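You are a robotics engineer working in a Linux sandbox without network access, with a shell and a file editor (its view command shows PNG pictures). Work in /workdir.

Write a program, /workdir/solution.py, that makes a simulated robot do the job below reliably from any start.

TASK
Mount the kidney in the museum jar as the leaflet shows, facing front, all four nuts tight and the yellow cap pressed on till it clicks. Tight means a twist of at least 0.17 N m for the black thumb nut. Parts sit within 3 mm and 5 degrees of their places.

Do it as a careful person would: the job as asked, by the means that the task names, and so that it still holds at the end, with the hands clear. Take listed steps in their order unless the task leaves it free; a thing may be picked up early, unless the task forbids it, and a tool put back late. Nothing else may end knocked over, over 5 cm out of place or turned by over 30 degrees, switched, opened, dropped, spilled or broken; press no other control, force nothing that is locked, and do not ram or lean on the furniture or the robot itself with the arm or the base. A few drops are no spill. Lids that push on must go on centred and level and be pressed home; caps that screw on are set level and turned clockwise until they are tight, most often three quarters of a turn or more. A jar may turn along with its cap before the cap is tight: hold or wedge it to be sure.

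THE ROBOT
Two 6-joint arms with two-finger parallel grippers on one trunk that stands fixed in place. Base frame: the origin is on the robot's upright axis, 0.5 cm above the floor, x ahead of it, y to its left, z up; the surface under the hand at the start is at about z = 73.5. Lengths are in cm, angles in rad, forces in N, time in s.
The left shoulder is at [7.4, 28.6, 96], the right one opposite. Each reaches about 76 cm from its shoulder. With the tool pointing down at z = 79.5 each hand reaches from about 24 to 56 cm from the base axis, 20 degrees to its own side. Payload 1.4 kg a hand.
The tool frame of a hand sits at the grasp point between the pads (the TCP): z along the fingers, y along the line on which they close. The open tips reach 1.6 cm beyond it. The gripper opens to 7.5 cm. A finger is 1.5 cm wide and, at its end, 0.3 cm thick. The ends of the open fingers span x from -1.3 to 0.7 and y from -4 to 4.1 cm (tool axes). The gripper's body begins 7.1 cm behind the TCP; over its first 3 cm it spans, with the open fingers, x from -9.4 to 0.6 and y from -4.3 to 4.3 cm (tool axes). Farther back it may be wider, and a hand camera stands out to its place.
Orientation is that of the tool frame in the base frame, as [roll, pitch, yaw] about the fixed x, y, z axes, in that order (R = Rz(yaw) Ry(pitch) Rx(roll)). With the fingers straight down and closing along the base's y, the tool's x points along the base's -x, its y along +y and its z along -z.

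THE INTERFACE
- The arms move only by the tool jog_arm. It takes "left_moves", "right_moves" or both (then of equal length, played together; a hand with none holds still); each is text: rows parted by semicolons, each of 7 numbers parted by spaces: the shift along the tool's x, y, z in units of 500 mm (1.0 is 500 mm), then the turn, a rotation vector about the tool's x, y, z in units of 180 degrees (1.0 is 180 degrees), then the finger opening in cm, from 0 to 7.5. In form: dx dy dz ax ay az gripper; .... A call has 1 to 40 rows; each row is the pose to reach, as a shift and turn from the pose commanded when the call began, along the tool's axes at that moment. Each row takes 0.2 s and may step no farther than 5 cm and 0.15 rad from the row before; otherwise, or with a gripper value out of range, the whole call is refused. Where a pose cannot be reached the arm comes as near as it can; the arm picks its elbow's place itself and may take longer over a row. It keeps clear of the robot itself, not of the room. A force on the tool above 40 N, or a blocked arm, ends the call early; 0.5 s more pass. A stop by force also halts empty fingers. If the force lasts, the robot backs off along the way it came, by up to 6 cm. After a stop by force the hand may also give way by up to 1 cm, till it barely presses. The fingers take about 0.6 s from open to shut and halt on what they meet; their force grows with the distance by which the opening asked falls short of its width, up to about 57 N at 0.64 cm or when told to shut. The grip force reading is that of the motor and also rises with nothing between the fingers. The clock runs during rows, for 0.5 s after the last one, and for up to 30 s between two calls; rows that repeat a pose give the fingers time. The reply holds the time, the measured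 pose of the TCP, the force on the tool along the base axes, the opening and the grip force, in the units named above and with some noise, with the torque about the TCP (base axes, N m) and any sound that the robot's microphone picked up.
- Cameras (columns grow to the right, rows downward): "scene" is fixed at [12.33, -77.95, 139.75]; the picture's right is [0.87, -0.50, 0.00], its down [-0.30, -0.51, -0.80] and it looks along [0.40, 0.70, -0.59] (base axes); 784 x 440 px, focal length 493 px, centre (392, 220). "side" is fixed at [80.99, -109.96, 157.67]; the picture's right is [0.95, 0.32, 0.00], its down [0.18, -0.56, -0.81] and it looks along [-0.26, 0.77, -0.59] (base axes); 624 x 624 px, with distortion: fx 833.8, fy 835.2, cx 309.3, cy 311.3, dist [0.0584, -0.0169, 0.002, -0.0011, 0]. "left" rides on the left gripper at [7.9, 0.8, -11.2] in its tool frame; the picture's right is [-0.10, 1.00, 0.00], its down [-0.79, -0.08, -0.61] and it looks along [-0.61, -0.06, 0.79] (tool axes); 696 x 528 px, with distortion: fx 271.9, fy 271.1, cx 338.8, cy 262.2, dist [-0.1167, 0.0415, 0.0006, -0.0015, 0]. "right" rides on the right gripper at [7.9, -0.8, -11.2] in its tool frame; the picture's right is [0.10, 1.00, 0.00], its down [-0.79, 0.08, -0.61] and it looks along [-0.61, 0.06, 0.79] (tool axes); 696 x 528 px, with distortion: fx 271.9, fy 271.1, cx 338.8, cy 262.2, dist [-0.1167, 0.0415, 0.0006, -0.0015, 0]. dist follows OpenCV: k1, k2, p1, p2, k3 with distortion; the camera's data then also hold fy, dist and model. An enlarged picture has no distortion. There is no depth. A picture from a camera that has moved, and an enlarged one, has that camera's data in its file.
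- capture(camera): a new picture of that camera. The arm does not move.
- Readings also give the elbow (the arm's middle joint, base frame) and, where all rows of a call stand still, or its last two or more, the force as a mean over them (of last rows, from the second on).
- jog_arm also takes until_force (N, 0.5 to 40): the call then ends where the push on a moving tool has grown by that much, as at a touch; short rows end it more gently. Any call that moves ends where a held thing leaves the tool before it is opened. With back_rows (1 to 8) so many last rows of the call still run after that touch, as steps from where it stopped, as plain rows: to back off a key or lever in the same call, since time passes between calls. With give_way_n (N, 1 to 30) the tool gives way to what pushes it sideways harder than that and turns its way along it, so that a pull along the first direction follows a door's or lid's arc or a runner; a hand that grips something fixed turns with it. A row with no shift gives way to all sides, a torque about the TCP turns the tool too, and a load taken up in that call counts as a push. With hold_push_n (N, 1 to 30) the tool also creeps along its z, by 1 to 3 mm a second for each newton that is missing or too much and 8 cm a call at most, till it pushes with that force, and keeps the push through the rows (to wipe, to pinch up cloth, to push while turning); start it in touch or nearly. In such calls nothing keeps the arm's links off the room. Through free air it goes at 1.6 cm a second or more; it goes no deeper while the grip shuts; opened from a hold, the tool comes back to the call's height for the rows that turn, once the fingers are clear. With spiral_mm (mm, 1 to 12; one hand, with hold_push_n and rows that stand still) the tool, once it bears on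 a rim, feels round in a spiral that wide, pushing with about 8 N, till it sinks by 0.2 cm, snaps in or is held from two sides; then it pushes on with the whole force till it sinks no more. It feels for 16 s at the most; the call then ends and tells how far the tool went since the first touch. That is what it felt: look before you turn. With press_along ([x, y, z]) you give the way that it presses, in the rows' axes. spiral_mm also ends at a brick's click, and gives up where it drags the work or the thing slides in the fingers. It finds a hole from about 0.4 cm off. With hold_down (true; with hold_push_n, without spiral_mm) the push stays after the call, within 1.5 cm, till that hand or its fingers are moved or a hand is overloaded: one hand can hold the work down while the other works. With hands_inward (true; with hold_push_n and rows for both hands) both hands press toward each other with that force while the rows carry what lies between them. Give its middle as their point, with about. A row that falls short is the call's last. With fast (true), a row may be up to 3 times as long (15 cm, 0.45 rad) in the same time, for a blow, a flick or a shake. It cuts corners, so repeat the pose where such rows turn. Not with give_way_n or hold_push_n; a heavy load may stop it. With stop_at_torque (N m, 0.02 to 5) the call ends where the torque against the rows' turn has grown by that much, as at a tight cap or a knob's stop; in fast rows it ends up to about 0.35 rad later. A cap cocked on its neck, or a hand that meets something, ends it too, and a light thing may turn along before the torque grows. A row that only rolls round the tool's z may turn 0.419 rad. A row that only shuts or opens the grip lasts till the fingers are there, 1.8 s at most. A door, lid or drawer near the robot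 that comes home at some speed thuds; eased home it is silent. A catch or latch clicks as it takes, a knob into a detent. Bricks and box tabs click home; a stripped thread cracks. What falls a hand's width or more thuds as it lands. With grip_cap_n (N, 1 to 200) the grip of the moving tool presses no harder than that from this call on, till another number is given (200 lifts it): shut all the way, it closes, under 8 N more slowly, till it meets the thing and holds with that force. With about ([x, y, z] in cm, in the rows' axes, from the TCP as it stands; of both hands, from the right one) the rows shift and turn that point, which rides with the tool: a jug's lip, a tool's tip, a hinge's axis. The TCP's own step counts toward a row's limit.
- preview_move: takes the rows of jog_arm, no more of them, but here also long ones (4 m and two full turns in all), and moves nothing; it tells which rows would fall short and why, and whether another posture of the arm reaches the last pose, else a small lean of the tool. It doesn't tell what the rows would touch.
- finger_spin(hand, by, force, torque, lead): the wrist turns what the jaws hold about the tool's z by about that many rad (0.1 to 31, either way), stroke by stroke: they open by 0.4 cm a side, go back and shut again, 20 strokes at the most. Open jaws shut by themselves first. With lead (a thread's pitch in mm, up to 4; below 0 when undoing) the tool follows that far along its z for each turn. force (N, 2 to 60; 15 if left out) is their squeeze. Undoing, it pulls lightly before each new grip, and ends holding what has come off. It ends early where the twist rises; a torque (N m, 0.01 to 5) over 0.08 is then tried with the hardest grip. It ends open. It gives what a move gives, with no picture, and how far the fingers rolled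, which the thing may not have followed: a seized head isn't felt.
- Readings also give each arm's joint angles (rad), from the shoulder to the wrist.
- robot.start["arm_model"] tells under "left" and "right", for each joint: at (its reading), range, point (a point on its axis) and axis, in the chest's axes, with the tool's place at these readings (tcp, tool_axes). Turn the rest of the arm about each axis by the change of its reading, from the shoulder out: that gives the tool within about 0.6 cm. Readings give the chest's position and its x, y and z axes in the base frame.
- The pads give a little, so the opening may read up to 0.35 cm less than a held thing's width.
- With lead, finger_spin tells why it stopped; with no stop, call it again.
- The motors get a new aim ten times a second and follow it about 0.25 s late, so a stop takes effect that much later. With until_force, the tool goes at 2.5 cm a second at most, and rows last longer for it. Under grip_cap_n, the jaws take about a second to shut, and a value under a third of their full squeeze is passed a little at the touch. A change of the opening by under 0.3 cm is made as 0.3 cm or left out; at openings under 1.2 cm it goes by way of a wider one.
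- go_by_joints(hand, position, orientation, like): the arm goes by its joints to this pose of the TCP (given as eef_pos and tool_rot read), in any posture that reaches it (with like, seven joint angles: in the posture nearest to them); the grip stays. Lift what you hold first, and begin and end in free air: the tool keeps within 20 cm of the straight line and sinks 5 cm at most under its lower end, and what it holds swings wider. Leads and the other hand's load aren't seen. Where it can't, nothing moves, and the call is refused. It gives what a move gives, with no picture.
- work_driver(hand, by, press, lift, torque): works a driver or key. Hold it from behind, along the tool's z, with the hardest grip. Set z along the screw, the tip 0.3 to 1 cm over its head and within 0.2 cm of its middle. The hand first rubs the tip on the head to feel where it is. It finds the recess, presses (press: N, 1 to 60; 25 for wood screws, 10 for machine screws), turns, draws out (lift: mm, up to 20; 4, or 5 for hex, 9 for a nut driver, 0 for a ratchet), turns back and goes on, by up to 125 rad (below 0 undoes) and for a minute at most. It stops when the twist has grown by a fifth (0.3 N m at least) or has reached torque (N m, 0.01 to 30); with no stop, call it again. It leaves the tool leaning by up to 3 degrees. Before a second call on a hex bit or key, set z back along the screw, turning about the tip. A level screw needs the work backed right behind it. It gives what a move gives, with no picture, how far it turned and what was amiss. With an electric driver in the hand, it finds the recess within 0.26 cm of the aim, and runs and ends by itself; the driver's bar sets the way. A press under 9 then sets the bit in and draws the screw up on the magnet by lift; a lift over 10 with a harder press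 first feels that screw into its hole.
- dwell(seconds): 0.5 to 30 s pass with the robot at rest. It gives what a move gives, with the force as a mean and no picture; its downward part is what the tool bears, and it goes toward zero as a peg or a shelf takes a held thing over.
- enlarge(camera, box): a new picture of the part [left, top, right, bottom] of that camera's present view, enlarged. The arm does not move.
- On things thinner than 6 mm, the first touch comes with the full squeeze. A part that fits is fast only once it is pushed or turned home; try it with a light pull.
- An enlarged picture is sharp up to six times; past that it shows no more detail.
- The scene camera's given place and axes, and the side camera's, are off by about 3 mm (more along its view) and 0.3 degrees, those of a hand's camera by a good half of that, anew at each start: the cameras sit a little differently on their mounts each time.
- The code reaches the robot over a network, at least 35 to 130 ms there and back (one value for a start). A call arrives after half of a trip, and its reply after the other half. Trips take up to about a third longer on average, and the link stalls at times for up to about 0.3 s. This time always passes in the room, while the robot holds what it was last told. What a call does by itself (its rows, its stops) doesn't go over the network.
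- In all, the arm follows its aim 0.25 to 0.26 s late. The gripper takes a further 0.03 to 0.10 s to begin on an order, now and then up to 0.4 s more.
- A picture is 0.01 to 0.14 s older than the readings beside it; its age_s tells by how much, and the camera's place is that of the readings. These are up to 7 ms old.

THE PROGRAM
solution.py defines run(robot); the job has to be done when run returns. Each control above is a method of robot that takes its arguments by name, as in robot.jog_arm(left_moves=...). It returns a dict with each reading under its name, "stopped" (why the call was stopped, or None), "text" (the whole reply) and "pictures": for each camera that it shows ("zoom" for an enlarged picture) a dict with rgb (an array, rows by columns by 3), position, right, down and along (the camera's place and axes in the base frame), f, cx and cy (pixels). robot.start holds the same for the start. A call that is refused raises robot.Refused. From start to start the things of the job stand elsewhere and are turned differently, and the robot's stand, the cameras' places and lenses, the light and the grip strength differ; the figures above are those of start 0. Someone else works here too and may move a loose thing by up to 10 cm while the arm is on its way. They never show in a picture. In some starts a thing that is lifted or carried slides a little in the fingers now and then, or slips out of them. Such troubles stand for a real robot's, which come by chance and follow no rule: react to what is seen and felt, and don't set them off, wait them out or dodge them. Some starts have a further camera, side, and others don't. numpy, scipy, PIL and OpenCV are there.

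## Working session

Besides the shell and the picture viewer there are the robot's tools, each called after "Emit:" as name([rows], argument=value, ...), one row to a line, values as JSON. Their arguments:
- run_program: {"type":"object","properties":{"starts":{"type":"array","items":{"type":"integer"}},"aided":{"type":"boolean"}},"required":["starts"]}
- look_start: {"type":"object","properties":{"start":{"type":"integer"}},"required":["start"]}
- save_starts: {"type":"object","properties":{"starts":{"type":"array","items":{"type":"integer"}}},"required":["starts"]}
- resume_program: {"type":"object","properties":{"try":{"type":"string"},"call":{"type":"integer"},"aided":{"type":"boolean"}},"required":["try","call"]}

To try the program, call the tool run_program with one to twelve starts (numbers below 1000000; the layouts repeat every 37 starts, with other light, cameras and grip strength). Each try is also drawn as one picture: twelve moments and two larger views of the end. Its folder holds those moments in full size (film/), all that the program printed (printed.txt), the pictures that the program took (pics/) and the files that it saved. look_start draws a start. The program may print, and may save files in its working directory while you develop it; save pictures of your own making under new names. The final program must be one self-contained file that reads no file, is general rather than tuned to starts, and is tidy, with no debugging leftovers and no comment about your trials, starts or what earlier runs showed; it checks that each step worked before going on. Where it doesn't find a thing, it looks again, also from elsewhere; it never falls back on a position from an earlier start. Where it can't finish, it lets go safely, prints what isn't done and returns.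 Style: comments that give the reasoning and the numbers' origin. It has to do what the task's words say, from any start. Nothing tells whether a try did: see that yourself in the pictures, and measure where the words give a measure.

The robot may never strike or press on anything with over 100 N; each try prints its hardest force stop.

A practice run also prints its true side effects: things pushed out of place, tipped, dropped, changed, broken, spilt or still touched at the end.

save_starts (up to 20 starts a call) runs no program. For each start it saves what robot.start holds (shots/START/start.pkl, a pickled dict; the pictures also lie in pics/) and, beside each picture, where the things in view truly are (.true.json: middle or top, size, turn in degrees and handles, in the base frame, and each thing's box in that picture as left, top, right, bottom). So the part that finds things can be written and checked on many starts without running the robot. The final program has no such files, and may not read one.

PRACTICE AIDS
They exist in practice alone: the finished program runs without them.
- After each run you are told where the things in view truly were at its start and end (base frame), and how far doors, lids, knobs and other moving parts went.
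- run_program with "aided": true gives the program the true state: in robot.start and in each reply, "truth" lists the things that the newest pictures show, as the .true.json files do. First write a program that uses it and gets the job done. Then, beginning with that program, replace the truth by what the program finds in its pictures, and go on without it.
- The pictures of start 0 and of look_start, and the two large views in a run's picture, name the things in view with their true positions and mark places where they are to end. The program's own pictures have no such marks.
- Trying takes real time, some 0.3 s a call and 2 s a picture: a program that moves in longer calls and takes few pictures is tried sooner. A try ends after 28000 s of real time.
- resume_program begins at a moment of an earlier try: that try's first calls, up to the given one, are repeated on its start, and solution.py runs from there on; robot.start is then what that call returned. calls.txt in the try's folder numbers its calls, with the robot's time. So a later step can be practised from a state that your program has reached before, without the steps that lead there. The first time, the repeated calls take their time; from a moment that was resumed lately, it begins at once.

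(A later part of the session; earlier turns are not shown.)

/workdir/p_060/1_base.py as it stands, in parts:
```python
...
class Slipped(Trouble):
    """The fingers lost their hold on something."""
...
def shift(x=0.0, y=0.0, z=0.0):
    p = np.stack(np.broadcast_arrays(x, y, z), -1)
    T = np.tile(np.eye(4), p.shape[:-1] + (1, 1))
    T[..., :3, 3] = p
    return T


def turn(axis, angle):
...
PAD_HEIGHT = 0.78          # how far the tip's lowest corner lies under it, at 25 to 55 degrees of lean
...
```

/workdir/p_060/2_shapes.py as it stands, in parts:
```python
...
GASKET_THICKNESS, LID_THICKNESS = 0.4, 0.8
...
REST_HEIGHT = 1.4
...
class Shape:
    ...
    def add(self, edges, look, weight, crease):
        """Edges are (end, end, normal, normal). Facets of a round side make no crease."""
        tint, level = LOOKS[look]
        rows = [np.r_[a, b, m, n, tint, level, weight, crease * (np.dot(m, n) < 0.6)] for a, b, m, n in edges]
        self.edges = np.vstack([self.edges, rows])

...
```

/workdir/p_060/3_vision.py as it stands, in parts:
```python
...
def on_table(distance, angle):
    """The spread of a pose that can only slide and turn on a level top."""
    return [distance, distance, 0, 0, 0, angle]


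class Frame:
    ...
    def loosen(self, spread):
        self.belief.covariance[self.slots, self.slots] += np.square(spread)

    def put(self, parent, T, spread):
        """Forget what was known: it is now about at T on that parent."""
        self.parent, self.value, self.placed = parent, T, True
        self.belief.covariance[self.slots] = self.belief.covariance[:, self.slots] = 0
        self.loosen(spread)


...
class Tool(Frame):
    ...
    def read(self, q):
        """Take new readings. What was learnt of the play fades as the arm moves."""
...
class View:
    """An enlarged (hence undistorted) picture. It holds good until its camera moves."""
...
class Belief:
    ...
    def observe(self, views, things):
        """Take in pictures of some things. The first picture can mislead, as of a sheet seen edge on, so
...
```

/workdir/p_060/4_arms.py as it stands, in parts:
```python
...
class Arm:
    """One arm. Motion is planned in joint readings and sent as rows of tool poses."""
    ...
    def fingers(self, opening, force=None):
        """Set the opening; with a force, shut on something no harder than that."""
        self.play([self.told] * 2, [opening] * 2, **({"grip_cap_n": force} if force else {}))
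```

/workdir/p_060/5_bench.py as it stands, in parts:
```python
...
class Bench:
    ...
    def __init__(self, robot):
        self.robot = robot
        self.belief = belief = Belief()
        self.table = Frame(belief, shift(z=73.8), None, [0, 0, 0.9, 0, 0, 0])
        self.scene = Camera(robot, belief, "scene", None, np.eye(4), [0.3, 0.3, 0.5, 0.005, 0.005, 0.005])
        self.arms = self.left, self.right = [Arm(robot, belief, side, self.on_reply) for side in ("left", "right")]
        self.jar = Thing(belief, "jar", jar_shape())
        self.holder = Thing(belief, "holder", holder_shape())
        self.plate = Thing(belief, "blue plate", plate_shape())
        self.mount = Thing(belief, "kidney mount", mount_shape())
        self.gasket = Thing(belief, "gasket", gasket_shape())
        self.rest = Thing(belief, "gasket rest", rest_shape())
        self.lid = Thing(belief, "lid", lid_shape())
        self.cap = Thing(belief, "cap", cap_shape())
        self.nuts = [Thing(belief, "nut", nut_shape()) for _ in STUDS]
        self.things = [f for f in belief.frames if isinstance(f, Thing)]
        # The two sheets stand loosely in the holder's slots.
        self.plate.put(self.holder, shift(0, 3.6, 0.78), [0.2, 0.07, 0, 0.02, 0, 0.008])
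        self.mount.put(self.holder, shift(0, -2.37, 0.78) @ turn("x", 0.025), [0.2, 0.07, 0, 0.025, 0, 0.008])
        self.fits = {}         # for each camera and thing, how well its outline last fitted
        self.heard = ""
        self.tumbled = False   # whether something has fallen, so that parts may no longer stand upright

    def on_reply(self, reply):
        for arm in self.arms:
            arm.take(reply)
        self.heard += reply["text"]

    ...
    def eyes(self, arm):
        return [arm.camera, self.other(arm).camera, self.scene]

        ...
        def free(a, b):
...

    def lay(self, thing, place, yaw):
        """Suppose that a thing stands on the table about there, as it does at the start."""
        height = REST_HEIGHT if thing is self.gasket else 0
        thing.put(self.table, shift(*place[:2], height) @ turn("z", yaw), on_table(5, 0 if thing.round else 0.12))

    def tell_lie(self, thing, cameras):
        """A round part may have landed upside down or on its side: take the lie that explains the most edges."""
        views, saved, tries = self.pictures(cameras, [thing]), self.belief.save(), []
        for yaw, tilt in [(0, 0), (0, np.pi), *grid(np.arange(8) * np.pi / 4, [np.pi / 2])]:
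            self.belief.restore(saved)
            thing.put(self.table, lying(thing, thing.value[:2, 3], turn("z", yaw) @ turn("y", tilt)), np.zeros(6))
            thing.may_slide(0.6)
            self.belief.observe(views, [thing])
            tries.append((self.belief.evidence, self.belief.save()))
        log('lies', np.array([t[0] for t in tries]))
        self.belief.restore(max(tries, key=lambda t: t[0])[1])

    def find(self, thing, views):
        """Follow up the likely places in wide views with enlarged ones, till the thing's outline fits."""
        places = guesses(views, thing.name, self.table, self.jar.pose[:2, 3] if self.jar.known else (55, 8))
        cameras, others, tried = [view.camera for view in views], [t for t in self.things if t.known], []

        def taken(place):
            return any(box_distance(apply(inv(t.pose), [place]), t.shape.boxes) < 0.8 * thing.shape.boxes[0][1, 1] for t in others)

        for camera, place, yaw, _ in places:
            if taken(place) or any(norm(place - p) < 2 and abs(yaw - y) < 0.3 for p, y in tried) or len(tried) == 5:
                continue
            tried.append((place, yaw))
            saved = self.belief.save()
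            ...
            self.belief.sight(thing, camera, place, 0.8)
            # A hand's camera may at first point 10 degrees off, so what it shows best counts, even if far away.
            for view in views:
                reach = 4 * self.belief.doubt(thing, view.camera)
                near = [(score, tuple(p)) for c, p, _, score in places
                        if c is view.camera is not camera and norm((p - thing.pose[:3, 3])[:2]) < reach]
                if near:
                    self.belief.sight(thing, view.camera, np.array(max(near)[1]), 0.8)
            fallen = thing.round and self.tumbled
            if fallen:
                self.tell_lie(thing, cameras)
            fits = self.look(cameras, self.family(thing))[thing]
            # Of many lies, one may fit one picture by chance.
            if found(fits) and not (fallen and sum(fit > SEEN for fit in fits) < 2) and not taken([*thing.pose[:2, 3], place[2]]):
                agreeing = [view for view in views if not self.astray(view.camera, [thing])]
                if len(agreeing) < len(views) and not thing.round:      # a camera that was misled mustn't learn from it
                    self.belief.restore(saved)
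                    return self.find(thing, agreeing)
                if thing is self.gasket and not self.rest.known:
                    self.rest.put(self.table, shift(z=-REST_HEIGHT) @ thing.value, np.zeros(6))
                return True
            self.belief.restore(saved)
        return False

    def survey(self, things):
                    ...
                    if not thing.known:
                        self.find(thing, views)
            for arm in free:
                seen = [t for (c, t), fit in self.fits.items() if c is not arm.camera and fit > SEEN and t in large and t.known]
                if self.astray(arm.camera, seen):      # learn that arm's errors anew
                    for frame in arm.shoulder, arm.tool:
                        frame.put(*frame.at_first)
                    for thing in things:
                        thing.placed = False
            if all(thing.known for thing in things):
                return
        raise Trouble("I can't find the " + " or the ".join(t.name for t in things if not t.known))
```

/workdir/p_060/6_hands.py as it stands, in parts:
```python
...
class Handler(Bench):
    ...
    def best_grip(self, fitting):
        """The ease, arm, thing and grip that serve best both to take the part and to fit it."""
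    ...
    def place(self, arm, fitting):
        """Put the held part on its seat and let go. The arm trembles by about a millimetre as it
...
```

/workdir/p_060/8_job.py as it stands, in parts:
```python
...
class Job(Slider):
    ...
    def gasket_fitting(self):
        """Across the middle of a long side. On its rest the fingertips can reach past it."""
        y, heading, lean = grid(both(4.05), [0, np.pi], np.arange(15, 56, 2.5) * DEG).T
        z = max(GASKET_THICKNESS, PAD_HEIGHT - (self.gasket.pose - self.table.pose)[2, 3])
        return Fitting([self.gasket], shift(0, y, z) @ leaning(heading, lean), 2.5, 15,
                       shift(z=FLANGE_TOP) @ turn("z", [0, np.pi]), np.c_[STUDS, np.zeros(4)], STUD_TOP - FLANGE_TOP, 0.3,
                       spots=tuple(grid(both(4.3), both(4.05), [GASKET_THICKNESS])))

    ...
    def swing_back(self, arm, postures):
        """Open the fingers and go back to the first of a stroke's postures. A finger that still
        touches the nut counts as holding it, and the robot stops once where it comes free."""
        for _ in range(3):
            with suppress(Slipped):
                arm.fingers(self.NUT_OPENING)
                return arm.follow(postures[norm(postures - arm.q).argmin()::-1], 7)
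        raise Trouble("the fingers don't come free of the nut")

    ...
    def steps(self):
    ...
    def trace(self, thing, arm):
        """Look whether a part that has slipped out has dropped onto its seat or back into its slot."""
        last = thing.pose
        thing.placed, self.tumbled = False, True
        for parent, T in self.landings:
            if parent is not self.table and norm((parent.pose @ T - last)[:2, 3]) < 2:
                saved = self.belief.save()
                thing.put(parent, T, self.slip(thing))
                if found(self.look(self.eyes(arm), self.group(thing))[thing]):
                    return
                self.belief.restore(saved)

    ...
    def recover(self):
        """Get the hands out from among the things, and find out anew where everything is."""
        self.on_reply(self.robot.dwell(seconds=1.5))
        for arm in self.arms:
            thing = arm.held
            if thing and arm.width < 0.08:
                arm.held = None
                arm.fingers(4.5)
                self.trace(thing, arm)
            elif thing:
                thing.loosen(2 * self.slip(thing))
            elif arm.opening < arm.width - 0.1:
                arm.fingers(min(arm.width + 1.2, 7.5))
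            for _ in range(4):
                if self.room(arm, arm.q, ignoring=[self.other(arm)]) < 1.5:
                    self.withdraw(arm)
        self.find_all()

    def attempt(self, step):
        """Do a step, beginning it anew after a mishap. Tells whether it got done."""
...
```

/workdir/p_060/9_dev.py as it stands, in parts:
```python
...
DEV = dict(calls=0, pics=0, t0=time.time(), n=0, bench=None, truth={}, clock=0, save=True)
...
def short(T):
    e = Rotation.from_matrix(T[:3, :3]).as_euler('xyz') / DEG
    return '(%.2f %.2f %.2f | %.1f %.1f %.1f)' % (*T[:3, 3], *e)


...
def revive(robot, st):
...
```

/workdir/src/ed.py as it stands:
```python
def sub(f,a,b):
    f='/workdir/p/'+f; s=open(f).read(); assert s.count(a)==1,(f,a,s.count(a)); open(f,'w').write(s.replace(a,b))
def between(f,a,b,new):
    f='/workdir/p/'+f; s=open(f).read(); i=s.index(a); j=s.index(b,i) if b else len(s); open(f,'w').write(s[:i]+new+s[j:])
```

View /workdir/v/m.jpg

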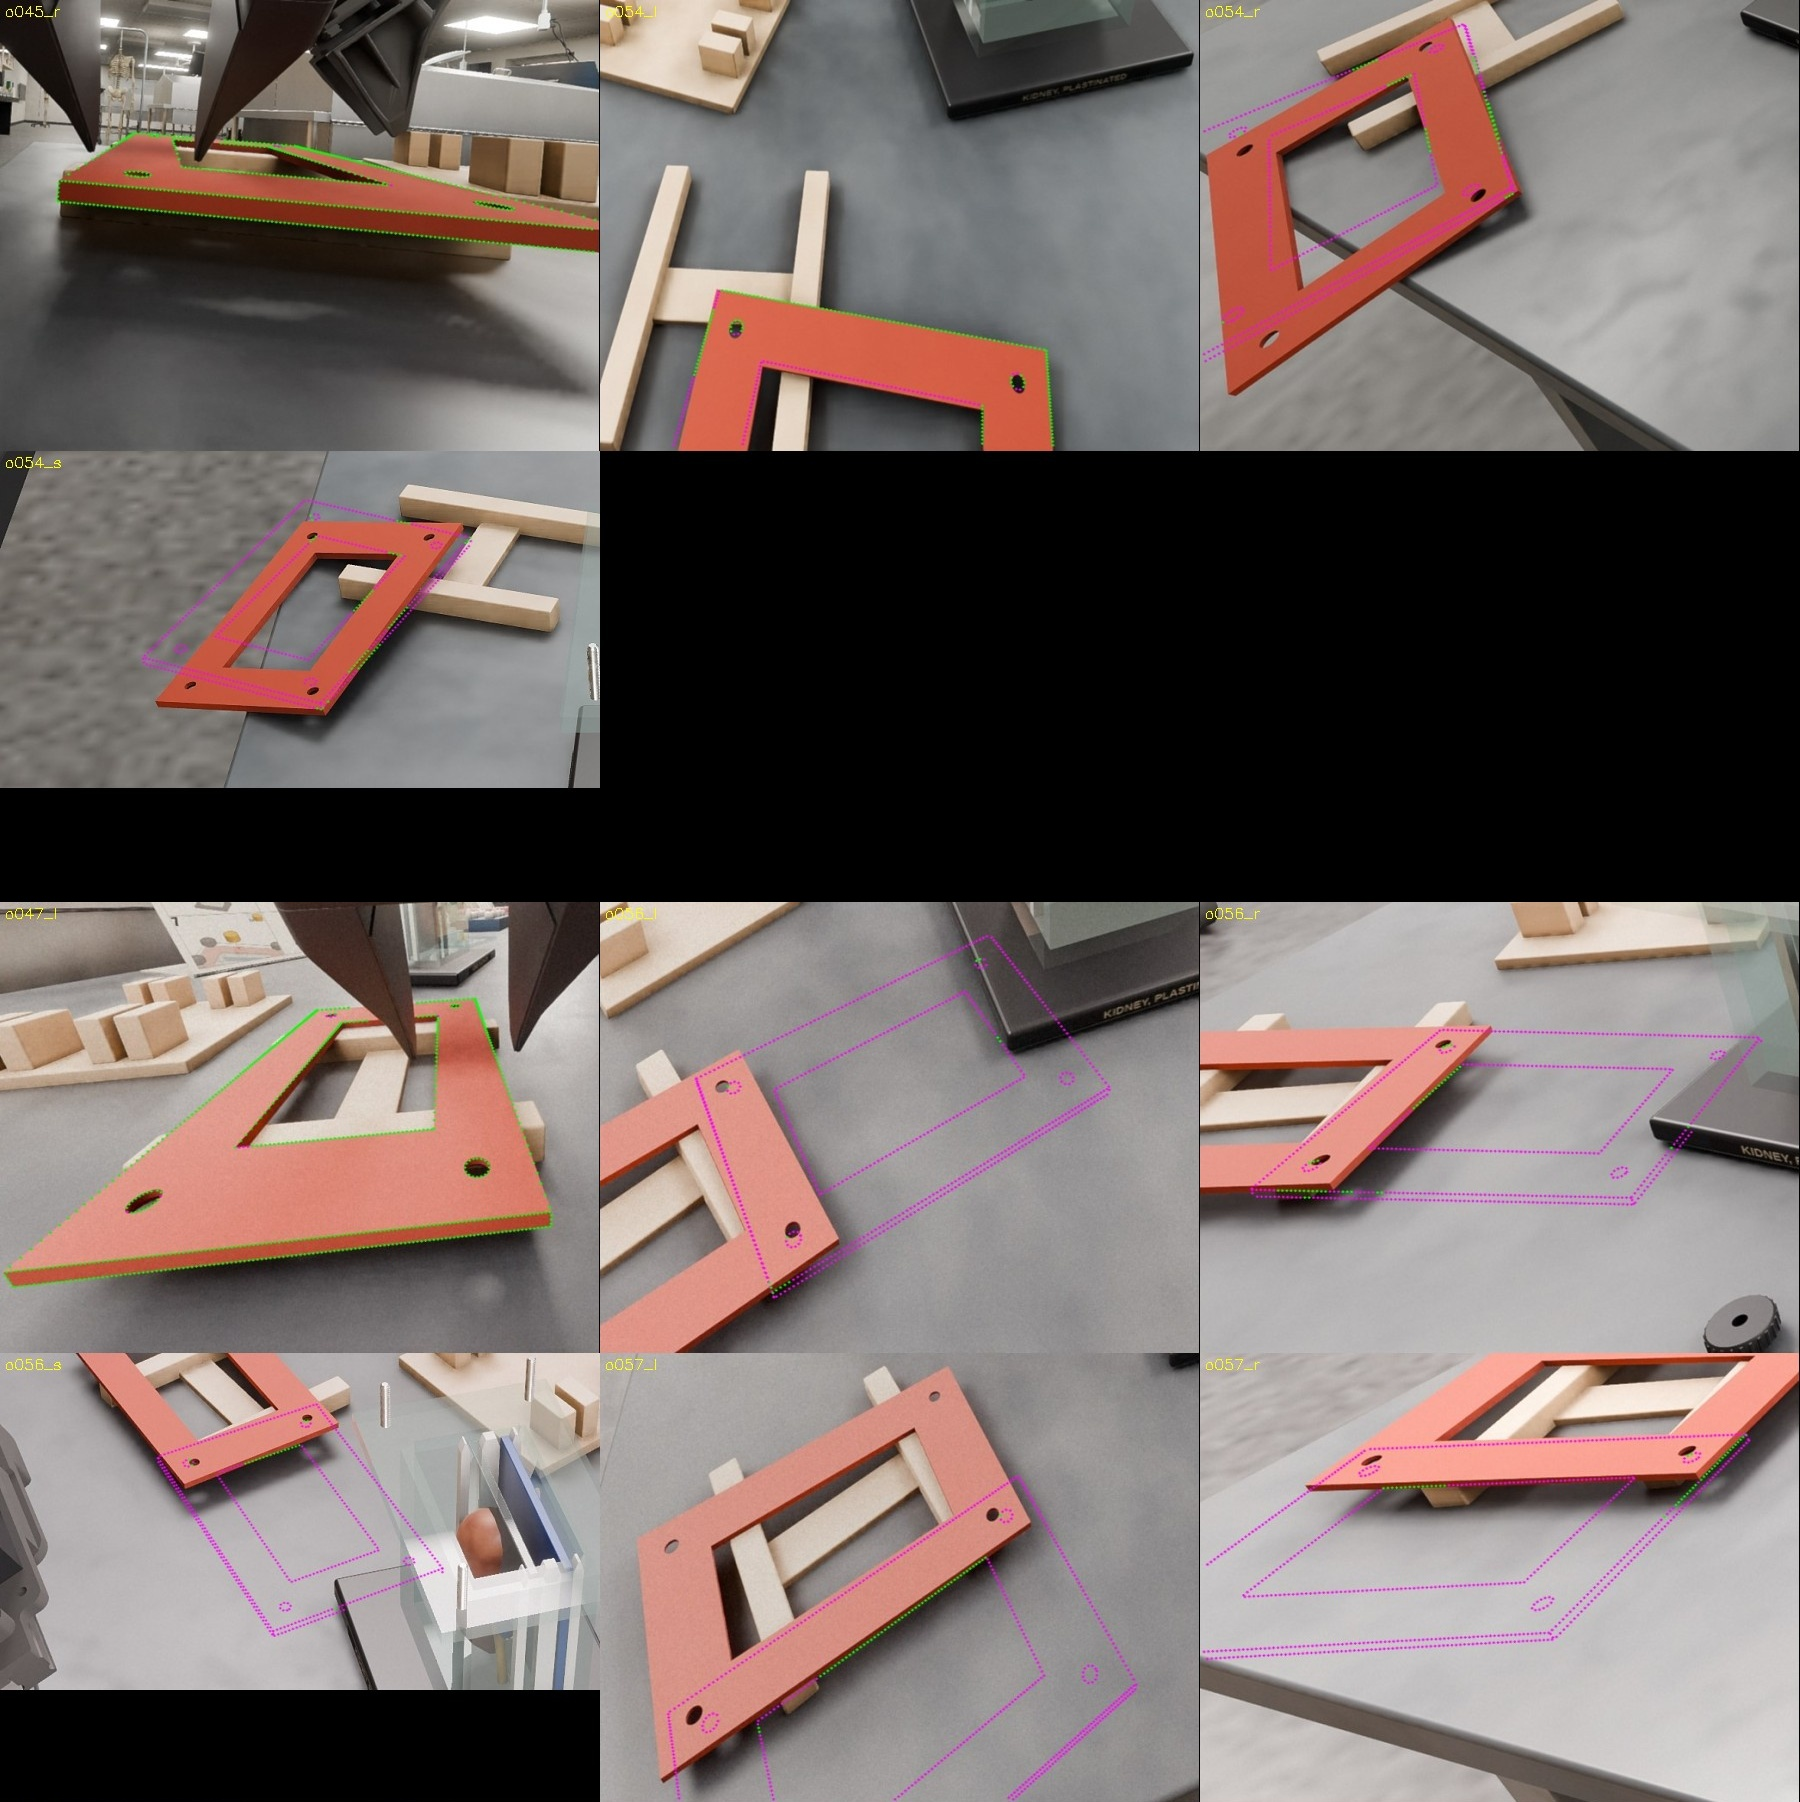

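```bash
cd /workdir && cat p/4_arms.py; grep -n "PAD" p/1_base.py p/2_shapes.py; grep -n "def leaning" -A8 p/*.py; sed -n 40,56p runs/060_start108/log.txt | cut -c1-220
```

```text
# ---------------------------------------------------------------------------
# Cameras and arms.
# ---------------------------------------------------------------------------

class Camera(Frame):
    def __init__(self, robot, belief, name, parent, parent_as_read, spread):
        self.robot, self.name, self.lens = robot, name, robot.start["pictures"][name]
        T = shift(*self.lens["position"])
        T[:3, :3] = Rotation.from_matrix(np.array([self.lens[k] for k in ("right", "down", "along")]).T).as_matrix()
        super().__init__(belief, inv(parent_as_read) @ T, parent, spread)
        self.size = np.array(self.lens["rgb"].shape[1::-1])

    def pixels(self, seen):
        """Where points given in the camera's axes fall in its plain, distorted picture."""
        flat = (seen[..., :2] / np.maximum(seen[..., 2:], 0.1)).clip(-3, 3)
        k1, k2 = self.lens.get("dist", (0, 0))[:2]
        r2 = (flat ** 2).sum(-1, keepdims=True)
        return flat * (1 + k1 * r2 + k2 * r2 ** 2) * self.lens["f"] + [self.lens["cx"], self.lens["cy"]]

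    def sees(self, points):
        pixels = self.pixels(apply(inv(self.pose), points))
        return (pixels > 3).all(1) & (pixels < self.size - 3).all(1) & ~self.belief.hidden(self.pose[:3, 3], points)

    def look(self, points=None, margin=1.0):
        """A picture, enlarged as far as it still holds these points with a margin in cm."""
        box = np.r_[0, 0, self.size]
        if points is not None:
            seen = apply(inv(self.pose), points)
            pixels = self.pixels(np.vstack([seen + [m, m, 0] for m in both(margin)])).clip(0, self.size)
            low, high = pixels.min(0), pixels.max(0)
            size = self.size * np.clip(((high - low) / self.size).max(), 1 / 6, 1)
            corner = np.clip((low + high - size) / 2, 0, self.size - size)
            box = np.r_[corner, corner + size]
        reply = self.robot.enlarge(camera=self.name, box=box.round().astype(int).tolist())
        return View(reply["pictures"]["zoom"], self)


def row_length(A, B):
    """The size of a step from A to B in cm, such that a row's 0.15 rad count as much as its 5 cm."""
    D = inv(A) @ B
    return np.maximum(norm(D[..., :3, 3]), 5 / 0.15 * Rotation.from_matrix(D[..., :3, :3]).magnitude())


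class Arm:
    """One arm. Motion is planned in joint readings and sent as rows of tool poses."""

    FRICTION = np.array([2.8, 5.7, 2.2, 3.8, 3.7, 3.3]) * 1e-3      # how far a joint stops short, measured (rad)
    STIFFNESS = np.array([80, 80, 80, 10, 10, 10]) * 100.0          # measured, N cm per rad
    TREMOR = 0.06                                                   # how far a move ends off by chance, measured (cm)
    MOST_TRIM = np.array([0, 0.05, 0.05, 0.08, 0.08, 0.05])         # what about 5 N at the fingers take (rad)

    def __init__(self, robot, belief, side, on_reply):
        self.robot, self.side, self.on_reply = robot, side, on_reply
        self.outward = 1 if side == "left" else -1
        self.shoulder = Frame(belief, SHOULDERS[side], None, [0.9, 0.5, 0.6, 0.015, 0.02, 0.015])
        self.tool = Tool(belief, self.shoulder)
        self.take(robot.start)
        self.camera = Camera(robot, belief, side, self.tool, SHOULDERS[side] @ forward(self.q),
                             [0.17, 0.17, 0.25, 0.004, 0.004, 0.004])
        self.opening = 7.5
        self.told = self.q              # the posture last commanded
        self.adrift = False             # whether that is only known roughly
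        self.trim = np.zeros(6)         # what has to be added to a command to make up for a load
        self.held = None

    def take(self, reply):
        """Take in new readings. The TCP reads finer than the joints do, so it refines them."""
        r, mirror = reply[self.side + "_joint angles"], -self.outward
        q = np.array([mirror * r[0], r[1], r[3] - np.pi / 2, r[4], mirror * (np.pi / 2 - r[5]), mirror * r[6]])
        J = jacobian(q)[:3]
        miss = reply[self.side + "_eef_pos"] - (SHOULDERS[self.side] @ forward(q))[:3, 3]
        self.tool.read(q + J.T @ np.linalg.solve(J @ J.T + np.eye(3) * (0.008 / 0.0006) ** 2, miss))
        self.shoulder.shape = arm_shape(self.q)
        self.force, self.torque = (np.array(reply[self.side + key]) for key in ("_force", "_ft_torque"))
        self.width = max(float(reply[self.side + "_width"]), 0)
        self.tool.shape = hand_shape(round(self.width, 1))

    def find_fingers(self):
        """Learn how the camera sits on the hand from where it shows the fingertips."""
        hand, self.tool.shape, self.tool.placed = self.tool.shape, finger_outline(self.width), False
        view = self.camera.look(apply(self.pose, self.tool.shape.edges[:, :3]))
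        self.tool.belief.observe([view], [self.tool])
        self.tool.shape, self.tool.placed = hand, True

    @property
    def q(self):
        return self.tool.readings

    @property
    def pose(self):
        return self.tool.pose

    def pose_at(self, q):
        return self.shoulder.pose @ forward(q + self.tool.error(q))

    def solve(self, T):
        """The readings at which the true tool is at T, and the ease of that posture:
        the cm of reach or the tenths of a rad to a joint's limit, whichever is less."""
        true, reach = inverse(inv(self.shoulder.pose) @ T)
        q = true - self.tool.error(true)
        q = true - self.tool.error(q)
        reach = np.minimum(reach, inverse(forward(q))[1])
        limits = np.minimum(np.minimum(q, true) - LOWEST, HIGHEST - np.maximum(q, true)).min(-1)
        return q, np.minimum(10 * limits, reach)

    def balls(self, q, opening=None, load=True):
        """The arm at these postures as balls: their middles and their radii."""
        frames = [self.shoulder.pose @ F for F in links(q + self.tool.error(q))]
        hand = hand_balls(round(self.width if opening is None else opening, 1))
        if self.held and load:
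            hand = np.vstack([hand, np.pad(apply(self.held.value, self.held.shape.points), ((0, 0), (0, 1)))])
        parts = [(frames[6], hand), (frames[3], WRIST_BALLS), (frames[2], FOREARM_BALLS)]
        return np.concatenate([apply(F, b[:, :3]) for F, b in parts], -2), np.concatenate([b[:, 3] for _, b in parts])

    def play(self, postures, openings=None, **options):
        """Send postures as rows, in as many calls as it takes."""
        postures = np.array(postures)
        openings = np.full(len(postures), self.opening) if openings is None else openings
        done = 0
        while done < len(postures):
            steps = np.array([gap(forward(self.told), T) for T in forward(postures[done:done + 40])])
            # A rotation vector wraps round at half a turn.
            steps = steps[np.maximum.accumulate(norm(steps[:, 3:])) < 2.8]
            rows = np.c_[steps[:, :3] / 50, steps[:, 3:] / np.pi, openings[done:done + len(steps)]]
            options[self.side + "_moves"] = "; ".join(" ".join(f"{v:.6f}" for v in row) for row in rows)
            reply = self.robot.jog_arm(**options)
            done += len(steps)
            self.told, self.opening = postures[done - 1], openings[done - 1]
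            self.on_reply(reply)
            why = reply["stopped"] or "out of reach" in reply["text"] and "fell short"
            if why:
                self.told, self.adrift = self.q + self.trim, True
                raise (Slipped if "left the tool" in why else Trouble)(f"the {self.side} arm {why}")

    def tie(self):
        """Rows are relative to the last command. In free air, give that anew as an absolute pose."""
        T = SHOULDERS[self.side] @ forward(self.told)
        with suppress(self.robot.Refused):
            self.on_reply(self.robot.go_by_joints(hand=self.side, position=T[:3, 3].tolist(),
                                                  orientation=Rotation.from_matrix(T[:3, :3]).as_euler("xyz").tolist()))
            self.adrift = False

    def follow(self, corners, pace=4.0):
        """Go through postures, at most `pace` cm a row, starting and ending gently."""
        corners = np.vstack([self.told, np.atleast_2d(corners) + self.trim])
        fine = np.vstack([np.linspace(a, b, 12) for a, b in zip(corners, corners[1:])])
        T = forward(fine)
        along = np.r_[0, np.cumsum(np.maximum(row_length(T[:-1], T[1:]), 25 * np.abs(np.diff(fine, axis=0)).max(1)))]
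        n = int(along[-1] / pace + 2.5)
        strides = np.minimum(np.minimum(np.arange(n), np.arange(n)[::-1]) * 0.4 + 0.4, 1)
        at = np.cumsum(strides) / strides.sum() * along[-1]
        self.play(np.array([np.interp(at, along, joint) for joint in fine.T]).T, fast=pace > 4.8)

    def line(self, T, start=None):
        """Poses about 1 cm apart on the straight way to T."""
        start = self.pose if start is None else start
        step = gap(start, T)
        n = int(max(norm(step[:3]), 20 * norm(step[3:]))) + 1
        return np.array([nudge(start, step * (i + 1) / n) for i in range(n)])

    def glide(self, T, pace=1.5):
        """Straight to T."""
        q, ease = self.solve(self.line(T))
        if ease.min() < 0.02:
            raise Trouble(f"the {self.side} arm can't reach there")
        onward = np.tanh((q - np.vstack([self.q, q[:-1]])) / 0.001)
        self.follow(q + self.FRICTION * onward, pace)

    def back_off(self, T):
        """Slowly toward T, as far as the joints allow."""
        self.follow(np.vstack([self.q, self.solve(self.line(T))[0]]).clip(LOWEST, HIGHEST), 1.0)

    def kick(self, T, force=(0, 0, 0)):
        """A fine step to T, with the pads bearing on what they touch with a force (N). Friction holds
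        each joint back, so it is told to go a little too far, then eased. Returns what they fell short by."""
        q, ease = self.solve(T)
        if ease < 0.02:
            raise Trouble(f"the {self.side} arm can't reach there")
        aim, way = q + self.wind_up(q, force), np.tanh(((q - self.q) / 0.0011) ** 3)
        if row_length(forward(self.told), forward(aim + self.trim)) > 4:
            self.follow(aim)
        self.play([aim + self.trim + extra * self.FRICTION * way for extra in (1.6, 0.5)])
        return q - self.q

    def wind_up(self, q, force):
        """The joints act as springs: how far each has to be told beyond its place for a force at the pads."""
        return jacobian(q, PAD)[:3].T @ force / self.STIFFNESS

    def settle(self, T, points=(PAD,), within=0.06, tries=8):
        """In free air, bring points of the tool close to where they are at T. Their height matters less."""
        step = gap(self.pose, T)
        if norm(step[:3]) > 0.7 or norm(step[3:]) > 0.04:
            self.glide(T)
        for _ in range(tries):
            miss = (apply(T, points) - apply(self.pose, points)) * [1, 1, 0.5]
            if norm(miss).max() < within and norm(gap(self.pose, T)[3:]) < within / 5:
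                break
            # What a joint falls short by, beyond friction and tremor, tells how far the load pulls it.
            lag = self.kick(T)
            chance = self.FRICTION + self.TREMOR * norm(inv(jacobian(self.q))[:, :3])
            self.trim = (self.trim + 0.8 * lag - 0.6 * lag.clip(-chance, chance)).clip(-self.MOST_TRIM, self.MOST_TRIM)

    def fingers(self, opening, force=None):
        """Set the opening; with a force, shut on something no harder than that."""
        self.play([self.told] * 2, [opening] * 2, **({"grip_cap_n": force} if force else {}))


p/1_base.py:110:PAD = (-0.05, 0.0, 1.0)    # the middle of a fingertip's gripping face, in tool axes
p/1_base.py:111:PAD_HEIGHT = 0.78          # how far the tip's lowest corner lies under it, at 25 to 55 degrees of lean
p/1_base.py:165:    return turn("z", heading) @ turn("y", np.pi - lean) @ inv(shift(*PAD))
p/1_base.py:163:def leaning(heading, lean):
p/1_base.py-164-    """A tool with its pads at the origin, closing level, leant from straight down toward a heading."""
p/1_base.py-165-    return turn("z", heading) @ turn("y", np.pi - lean) @ inv(shift(*PAD))
p/1_base.py-166-
p/1_base.py-167-
[79 200s] slide 6.0 5.6 of 10.1 (-2.24 -2.49 0.05 | -0.0 -0.4 36.8) 4.22 [ 0.09  0.15 -0.13]
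[80 202s] slide 6.6 6.1 of 10.1 (-2.46 -2.64 0.03 | -0.2 -0.5 40.7) 4.22 [ 0.01  0.07 -0.13]
[81 203s] slide 7.2 6.8 of 10.1 (-2.60 -3.04 0.03 | -0.1 -0.4 44.8) 4.22 [-0.02 -0.06 -0.09]
[82 204s] slide 7.8 7.2 of 10.1 (-2.85 -3.14 -0.00 | -0.0 -0.4 48.2) 4.22 [ 0.07  0.1  -0.1 ]
[83 205s] slide 8.4 8.0 of 10.1 (-3.25 -3.51 0.02 | 0.1 -0.2 52.4) 4.22 [-0.01  0.13 -0.13]
[84 207s] slide 9.0 8.6 of 10.1 (-3.52 -3.82 0.01 | -0.0 -0.2 56.0) 4.22 [-0.04 -0.26 -0.33]
[85 209s] slide 9.6 9.3 of 10.1 (-3.92 -4.21 0.09 | 0.3 -0.2 60.2) 4.22 [ 0.17  0.08 -0.15]
[86 210s] slide 10.2 9.9 of 10.1 (-4.25 -4.50 0.01 | 0.2 0.0 63.9) 4.22 [-0.1   0.1  -0.11]
[90 223s] o015 9.0s s:0.91/0.87/0.87 r:0.88/0.80/0.45 l:0.86/0.38/0.84 holder (58.41 37.03 0.00 | 0.0 0.0 -59.0) d0.06; blue p (-0.01 3.61 0.78 | 0.0 -0.0 -0.1) d0.00; kidney (-0.02 -2.37 0.78 | 1.7 -0.0 0.1) d0.01
[91 229s] slide 10.4 10.1 of 10.1 (-4.45 -4.65 0.04 | 0.1 -0.1 65.3) 4.22 [ 0.09  0.19 -0.15]
[98 243s] o016 7.0s l:0.87/0.55/0.87 r:0.88/0.82/0.44 s:0.92/-/0.85 holder (58.45 37.21 0.00 | 0.0 -0.0 -57.4) d0.10; blue p (-0.01 3.61 0.78 | -0.0 -0.0 -0.1) d0.00; kidney (-0.03 -2.36 0.78 | 1.8 -0.0 0.1) d0.01
[98 243s] plan holder 1.456792149071121 1.7546027052603965 False
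[98 243s] grip left 2.7341791251171665 (3.32 0.00 10.96 | 180.0 75.0 180.0)
[101 267s] TROUBLE there is no clear way for the left arm
[112 282s] o017 0.5s l:0.97 r:0.98 s:0.97 gasket (40.74 30.46 1.40 | 0.0 0.0 -109.0) d0.02
[116 287s] o018 0.9s l:0.88/0.88/0.72 r:0.89/0.67/0.70 s:0.88/0.94/0.77 holder (58.51 37.22 0.00 | 0.0 0.0 -57.3) d0.07; blue p (-0.01 3.62 0.78 | 0.0 -0.0 -0.1) d0.01; kidney (-0.03 -2.36 0.78 | 1.9 -0.0 0.1) d0.01
[120 294s] o019 2.0s l:0.83 r:0.81 s:0.90 jar (52.43 5.94 0.00 | 0.0 0.0 -94.1) d0.04
```

```bash
cd /workdir && cat src/ed.py && python3 - <<'E'
import sys; sys.path.insert(0,'src')
from ed import *
sub('p/5_bench.py','''        self.tumbled = False   # whether something has fallen, so that parts may no longer stand upright
''','''        self.upset = set()     # the parts that may no longer lie as they did at the start
''')
between('p/5_bench.py','    def lay(self','    def tell_lie','''    def lay(self, thing, place, yaw):
        """Suppose that a thing stands on the table about there. A flat part that has been upset
        may lie aslant, partly on something low."""
        aslant = thing in self.upset and not thing.round
        height = REST_HEIGHT * (0.5 if aslant else thing is self.gasket)
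        thing.put(self.table, shift(*place[:2], height) @ turn("z", yaw), on_table(5, 0 if thing.round else 0.12))
        if aslant:
            thing.loosen([0, 0, 0.6, 0.1, 0.08, 0])

''')
sub('p/5_bench.py','''        cameras, others, tried = [view.camera for view in views], [t for t in self.things if t.known], []
''','''        cameras, tried = [view.camera for view in views], []
        low = [self.rest, self.cap, *self.nuts] * (not thing.round)      # a flat part may lie over these
        others = [t for t in self.things if t.known and t not in low]
''')
sub('p/5_bench.py','thing.round and self.tumbled','thing.round and thing in self.upset')
sub('p/5_bench.py','if thing is self.gasket and not self.rest.known:','if thing is self.gasket and abs(thing.value[2, 3] - REST_HEIGHT) < 0.15:')
sub('p/8_job.py','''        thing.placed, self.tumbled = False, True
''','''        thing.placed = False
        self.upset |= {thing, self.cap, *self.nuts}
''')
sub('p/8_job.py','''        self.on_reply(self.robot.dwell(seconds=1.5))
''','''        self.on_reply(self.robot.dwell(seconds=1.5))
        self.upset.add(self.gasket)
''')
sub('p/8_job.py','''        z = max(GASKET_THICKNESS, PAD_HEIGHT - (self.gasket.pose - self.table.pose)[2, 3])
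''','''        under = (self.gasket.pose @ shift(0, y) - self.table.pose)[:, 2, 3]
        z = np.clip(PAD_HEIGHT - under, GASKET_THICKNESS, PAD_HEIGHT - 0.08)
''')
sub('p/8_job.py','''        """Open the fingers and go back to the first of a stroke's postures. A finger that still
        touches the nut counts as holding it, and the robot stops once where it comes free."""
        for _ in range(3):
            with suppress(Slipped):''','''        """Open the fingers and go back to the first of a stroke's postures. The robot may stop once
        for a wrist that is still wound up, and once where a finger that touches the nut comes free."""
        for _ in range(3):
            with suppress(Trouble):''')
E
grep -n "tumbled" p/*; grep -n "def shift" -A8 p/1_base.py
cat > /tmp/a.py <<'E'
exec(open('/tmp/h.py').read())
DEV['save']=False
def load(f):
    st,vs,ix=pickle.load(open(f,'rb')); b=revive(None,st)
    cams={c.name:c for c in b.eyes(b.left)}
    views=[View(dict(rgb=cv2.imdecode(v['jpg'],1)[:,:,::-1],f=v['f'],cx=v['cx'],cy=v['cy']),cams[v['cam']]) for v in vs]
    return b,views
for f in ['060_start108/s054','060_start108/s064','060_start108/s091']:
    b,views=load('/workdir/runs/%s.pkl'%f)
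    g=b.gasket; g.value=shift(z=-.7)@g.value; g.loosen([0.4,0.4,.6,.1,.08,0])
    t=time.time(); fits=b.belief.observe(views,[g]); print(f,list(np.round(list(fits.values()),2)),short(g.value),time.time()-t)
    print(b.best_grip(b.gasket_fitting())[0], short(b.best_grip(b.gasket_fitting())[3]))
E
python3 /tmp/a.py
```

```text
def sub(f,a,b):
    f='/workdir/p/'+f; s=open(f).read(); assert s.count(a)==1,(f,a,s.count(a)); open(f,'w').write(s.replace(a,b))
def between(f,a,b,new):
    f='/workdir/p/'+f; s=open(f).read(); i=s.index(a); j=s.index(b,i) if b else len(s); open(f,'w').write(s[:i]+new+s[j:])
p/5_bench.py:48:        self.tumbled = False   # whether something has fallen, so that parts may no longer stand upright
p/5_bench.py:282:            fallen = thing.round and self.tumbled
p/8_job.py:314:        thing.placed, self.tumbled = False, True
40:def shift(x=0.0, y=0.0, z=0.0):
41-    p = np.stack(np.broadcast_arrays(x, y, z), -1)
42-    T = np.tile(np.eye(4), p.shape[:-1] + (1, 1))
43-    T[..., :3, 3] = p
44-    return T
45-
46-
47-def turn(axis, angle):
48-    i, j = {"x": (1, 2), "y": (2, 0), "z": (0, 1)}[axis]
060_start108/s054 [np.float64(0.98), np.float64(0.97), np.float64(0.98)] (32.07 25.39 0.59 | 12.5 4.4 -113.2) 0.4087870121002197
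3.00018173000441 (0.54 4.05 1.24 | 180.0 30.0 -0.0)
060_start108/s064 [np.float64(0.96), np.float64(0.98), np.float64(0.97)] (32.05 25.33 0.60 | 12.5 4.5 -113.3) 0.4351472854614258
3.0165793668314156 (0.54 4.05 1.24 | 180.0 30.0 -0.0)
060_start108/s091 [np.float64(0.95), np.float64(0.98), np.float64(0.98)] (32.05 25.32 0.60 | 12.5 4.5 -113.3) 0.43195462226867676
3.0206605310732804 (0.54 4.05 1.24 | 180.0 30.0 -0.0)Traceback (most recent call last):
  File "<stdin>", line 3, in <module>
  File "/workdir/src/ed.py", line 3, in sub
    f='/workdir/p/'+f; s=open(f).read(); assert s.count(a)==1,(f,a,s.count(a)); open(f,'w').write(s.replace(a,b))
                         ~~~~^^^
FileNotFoundError: [Errno 2] No such file or directory: '/workdir/p/p/5_bench.py'
```

```bash
cd /workdir && python3 - <<'E'
import sys; sys.path.insert(0,'src')
from ed import *
sub('5_bench.py','''        self.tumbled = False   # whether something has fallen, so that parts may no longer stand upright
''','''        self.upset = set()     # the parts that may no longer lie as they did at the start
''')
between('5_bench.py','    def lay(self','    def tell_lie','''    def lay(self, thing, place, yaw):
        """Suppose that a thing stands on the table about there. A flat part that has been upset
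        may lie aslant, partly on something low."""
        aslant = thing in self.upset and not thing.round
        height = REST_HEIGHT * (0.5 if aslant else thing is self.gasket)
        thing.put(self.table, shift(*place[:2], height) @ turn("z", yaw), on_table(5, 0 if thing.round else 0.12))
        if aslant:
            thing.loosen([0, 0, 0.6, 0.1, 0.08, 0])

''')
sub('5_bench.py','''        cameras, others, tried = [view.camera for view in views], [t for t in self.things if t.known], []
''','''        cameras, tried = [view.camera for view in views], []
        low = [self.rest, self.cap, *self.nuts] * (not thing.round)      # a flat part may lie over these
        others = [t for t in self.things if t.known and t not in low]
''')
sub('5_bench.py','thing.round and self.tumbled','thing.round and thing in self.upset')
sub('5_bench.py','if thing is self.gasket and not self.rest.known:','if thing is self.gasket and abs(thing.value[2, 3] - REST_HEIGHT) < 0.15:')
sub('8_job.py','''        thing.placed, self.tumbled = False, True
''','''        thing.placed = False
        self.upset |= {thing, self.cap, *self.nuts}
''')
sub('8_job.py','''        self.on_reply(self.robot.dwell(seconds=1.5))
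''','''        self.on_reply(self.robot.dwell(seconds=1.5))
        self.upset.add(self.gasket)
''')
sub('8_job.py','''        z = max(GASKET_THICKNESS, PAD_HEIGHT - (self.gasket.pose - self.table.pose)[2, 3])
''','''        under = (self.gasket.pose @ shift(0, y) - self.table.pose)[:, 2, 3]
        z = np.clip(PAD_HEIGHT - under, GASKET_THICKNESS, PAD_HEIGHT - 0.08)
''')
sub('8_job.py','''        """Open the fingers and go back to the first of a stroke's postures. A finger that still
        touches the nut counts as holding it, and the robot stops once where it comes free."""
        for _ in range(3):
            with suppress(Slipped):''','''        """Open the fingers and go back to the first of a stroke's postures. The robot may stop once
        for a wrist that is still wound up, and once where a finger that touches the nut comes free."""
        for _ in range(3):
            with suppress(Trouble):''')
E
grep -n "tumbled" p/*
# all the slips so far: which step, where did the thing end
for d in runs/0[3-6]*_start*; do [ -f $d/log.txt ] && awk -v d=$d '/===== STEP/{s=$0; n=0} /\] shut/{n=0; sh=$1} /TROUBLE.*left the tool/{print d, substr(s,index(s,"STEP"),32), sh, $1, $9,$10}' $d/log.txt; done | head -60
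```

```text
runs/030_start14 STEP 2 the blue plate in the rea [126 [934 stopped in
runs/030_start14 STEP 3 the kidney mount in the f [995 [996 stopped in
runs/039_start34 STEP 8 nut 1 on and tight clock  [485 [613 stopped in
runs/043_start70 STEP 9 nut 2 on and tight clock  [683 [805 row 6
runs/043_start72 STEP 10 nut 3 on and tight clock [737 [809 row 2
runs/043_start73 STEP 6 the gasket on the jar clo [298 [302 row 6
runs/045_start49 STEP 2 the blue plate in the rea  [283 row 2
runs/045_start60 STEP 6 the gasket on the jar clo [220 [221 row 6
runs/046_start49 STEP 2 the blue plate in the rea [117 [144 row 2
runs/047_start84 STEP 11 nut 4 on and tight clock [876 [1012 row 13
runs/047_start86 STEP 7 the lid on the gasket clo [342 [346 row 10
runs/047_start89 STEP 3 the kidney mount in the f [178 [182 row 5
runs/047_start93 STEP 12 the cap pressed on clock [1002 [1004 row 13
runs/049_start13 STEP 2 the blue plate in the rea [64 [104 row 2
runs/058_start102 STEP 2 the blue plate in the rea  [66 row 2
runs/058_start104 STEP 2 the blue plate in the rea [120 [154 row 2
runs/058_start96 STEP 3 the kidney mount in the f [140 [144 row 6
runs/058_start99 STEP 11 nut 4 on and tight clock [844 [959 row 5
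runs/060_start108 STEP 5 the gasket on the jar clo [345 [347 row 9
runs/060_start109 STEP 3 the kidney mount in the f [185 [186 row 6
runs/060_start109 STEP 5 the gasket on the jar clo [369 [373 row 4
```

```bash
cd /workdir && cat > t8.py <<'E'

import warnings; warnings.simplefilter('ignore')
_follow = Arm.follow
RNG = np.random.default_rng(int(time.time()))
DROPPED = set()
def follow(s, corners, pace=4.0):
    if s.held and pace == 2.5 and s.held.name not in DROPPED:
        DROPPED.add(s.held.name)
        c = np.vstack([s.q, np.atleast_2d(corners)]); u = RNG.uniform(0.15, 0.6) * (len(c) - 1); i = int(u)
        _follow(s, np.vstack([c[1:i + 1], c[i] + (u - i) * (c[i + 1] - c[i])]), pace)
        print('drop', s.held.name, short(s.held.pose))
        s.fingers(s.width + 1.2); s.fingers(0, 20)
        raise Slipped('test drop')
    return _follow(s, corners, pace)
Arm.follow = follow
def run(robot):
    b = Job(robot)
    for i in 0, 1, 5, 6:
        DEV['step'] = i - 1
        if not b.attempt(list(b.steps())[i][1]): print('FAILED', i); break
E
./mk t8.py
```

```text
(no output)
```

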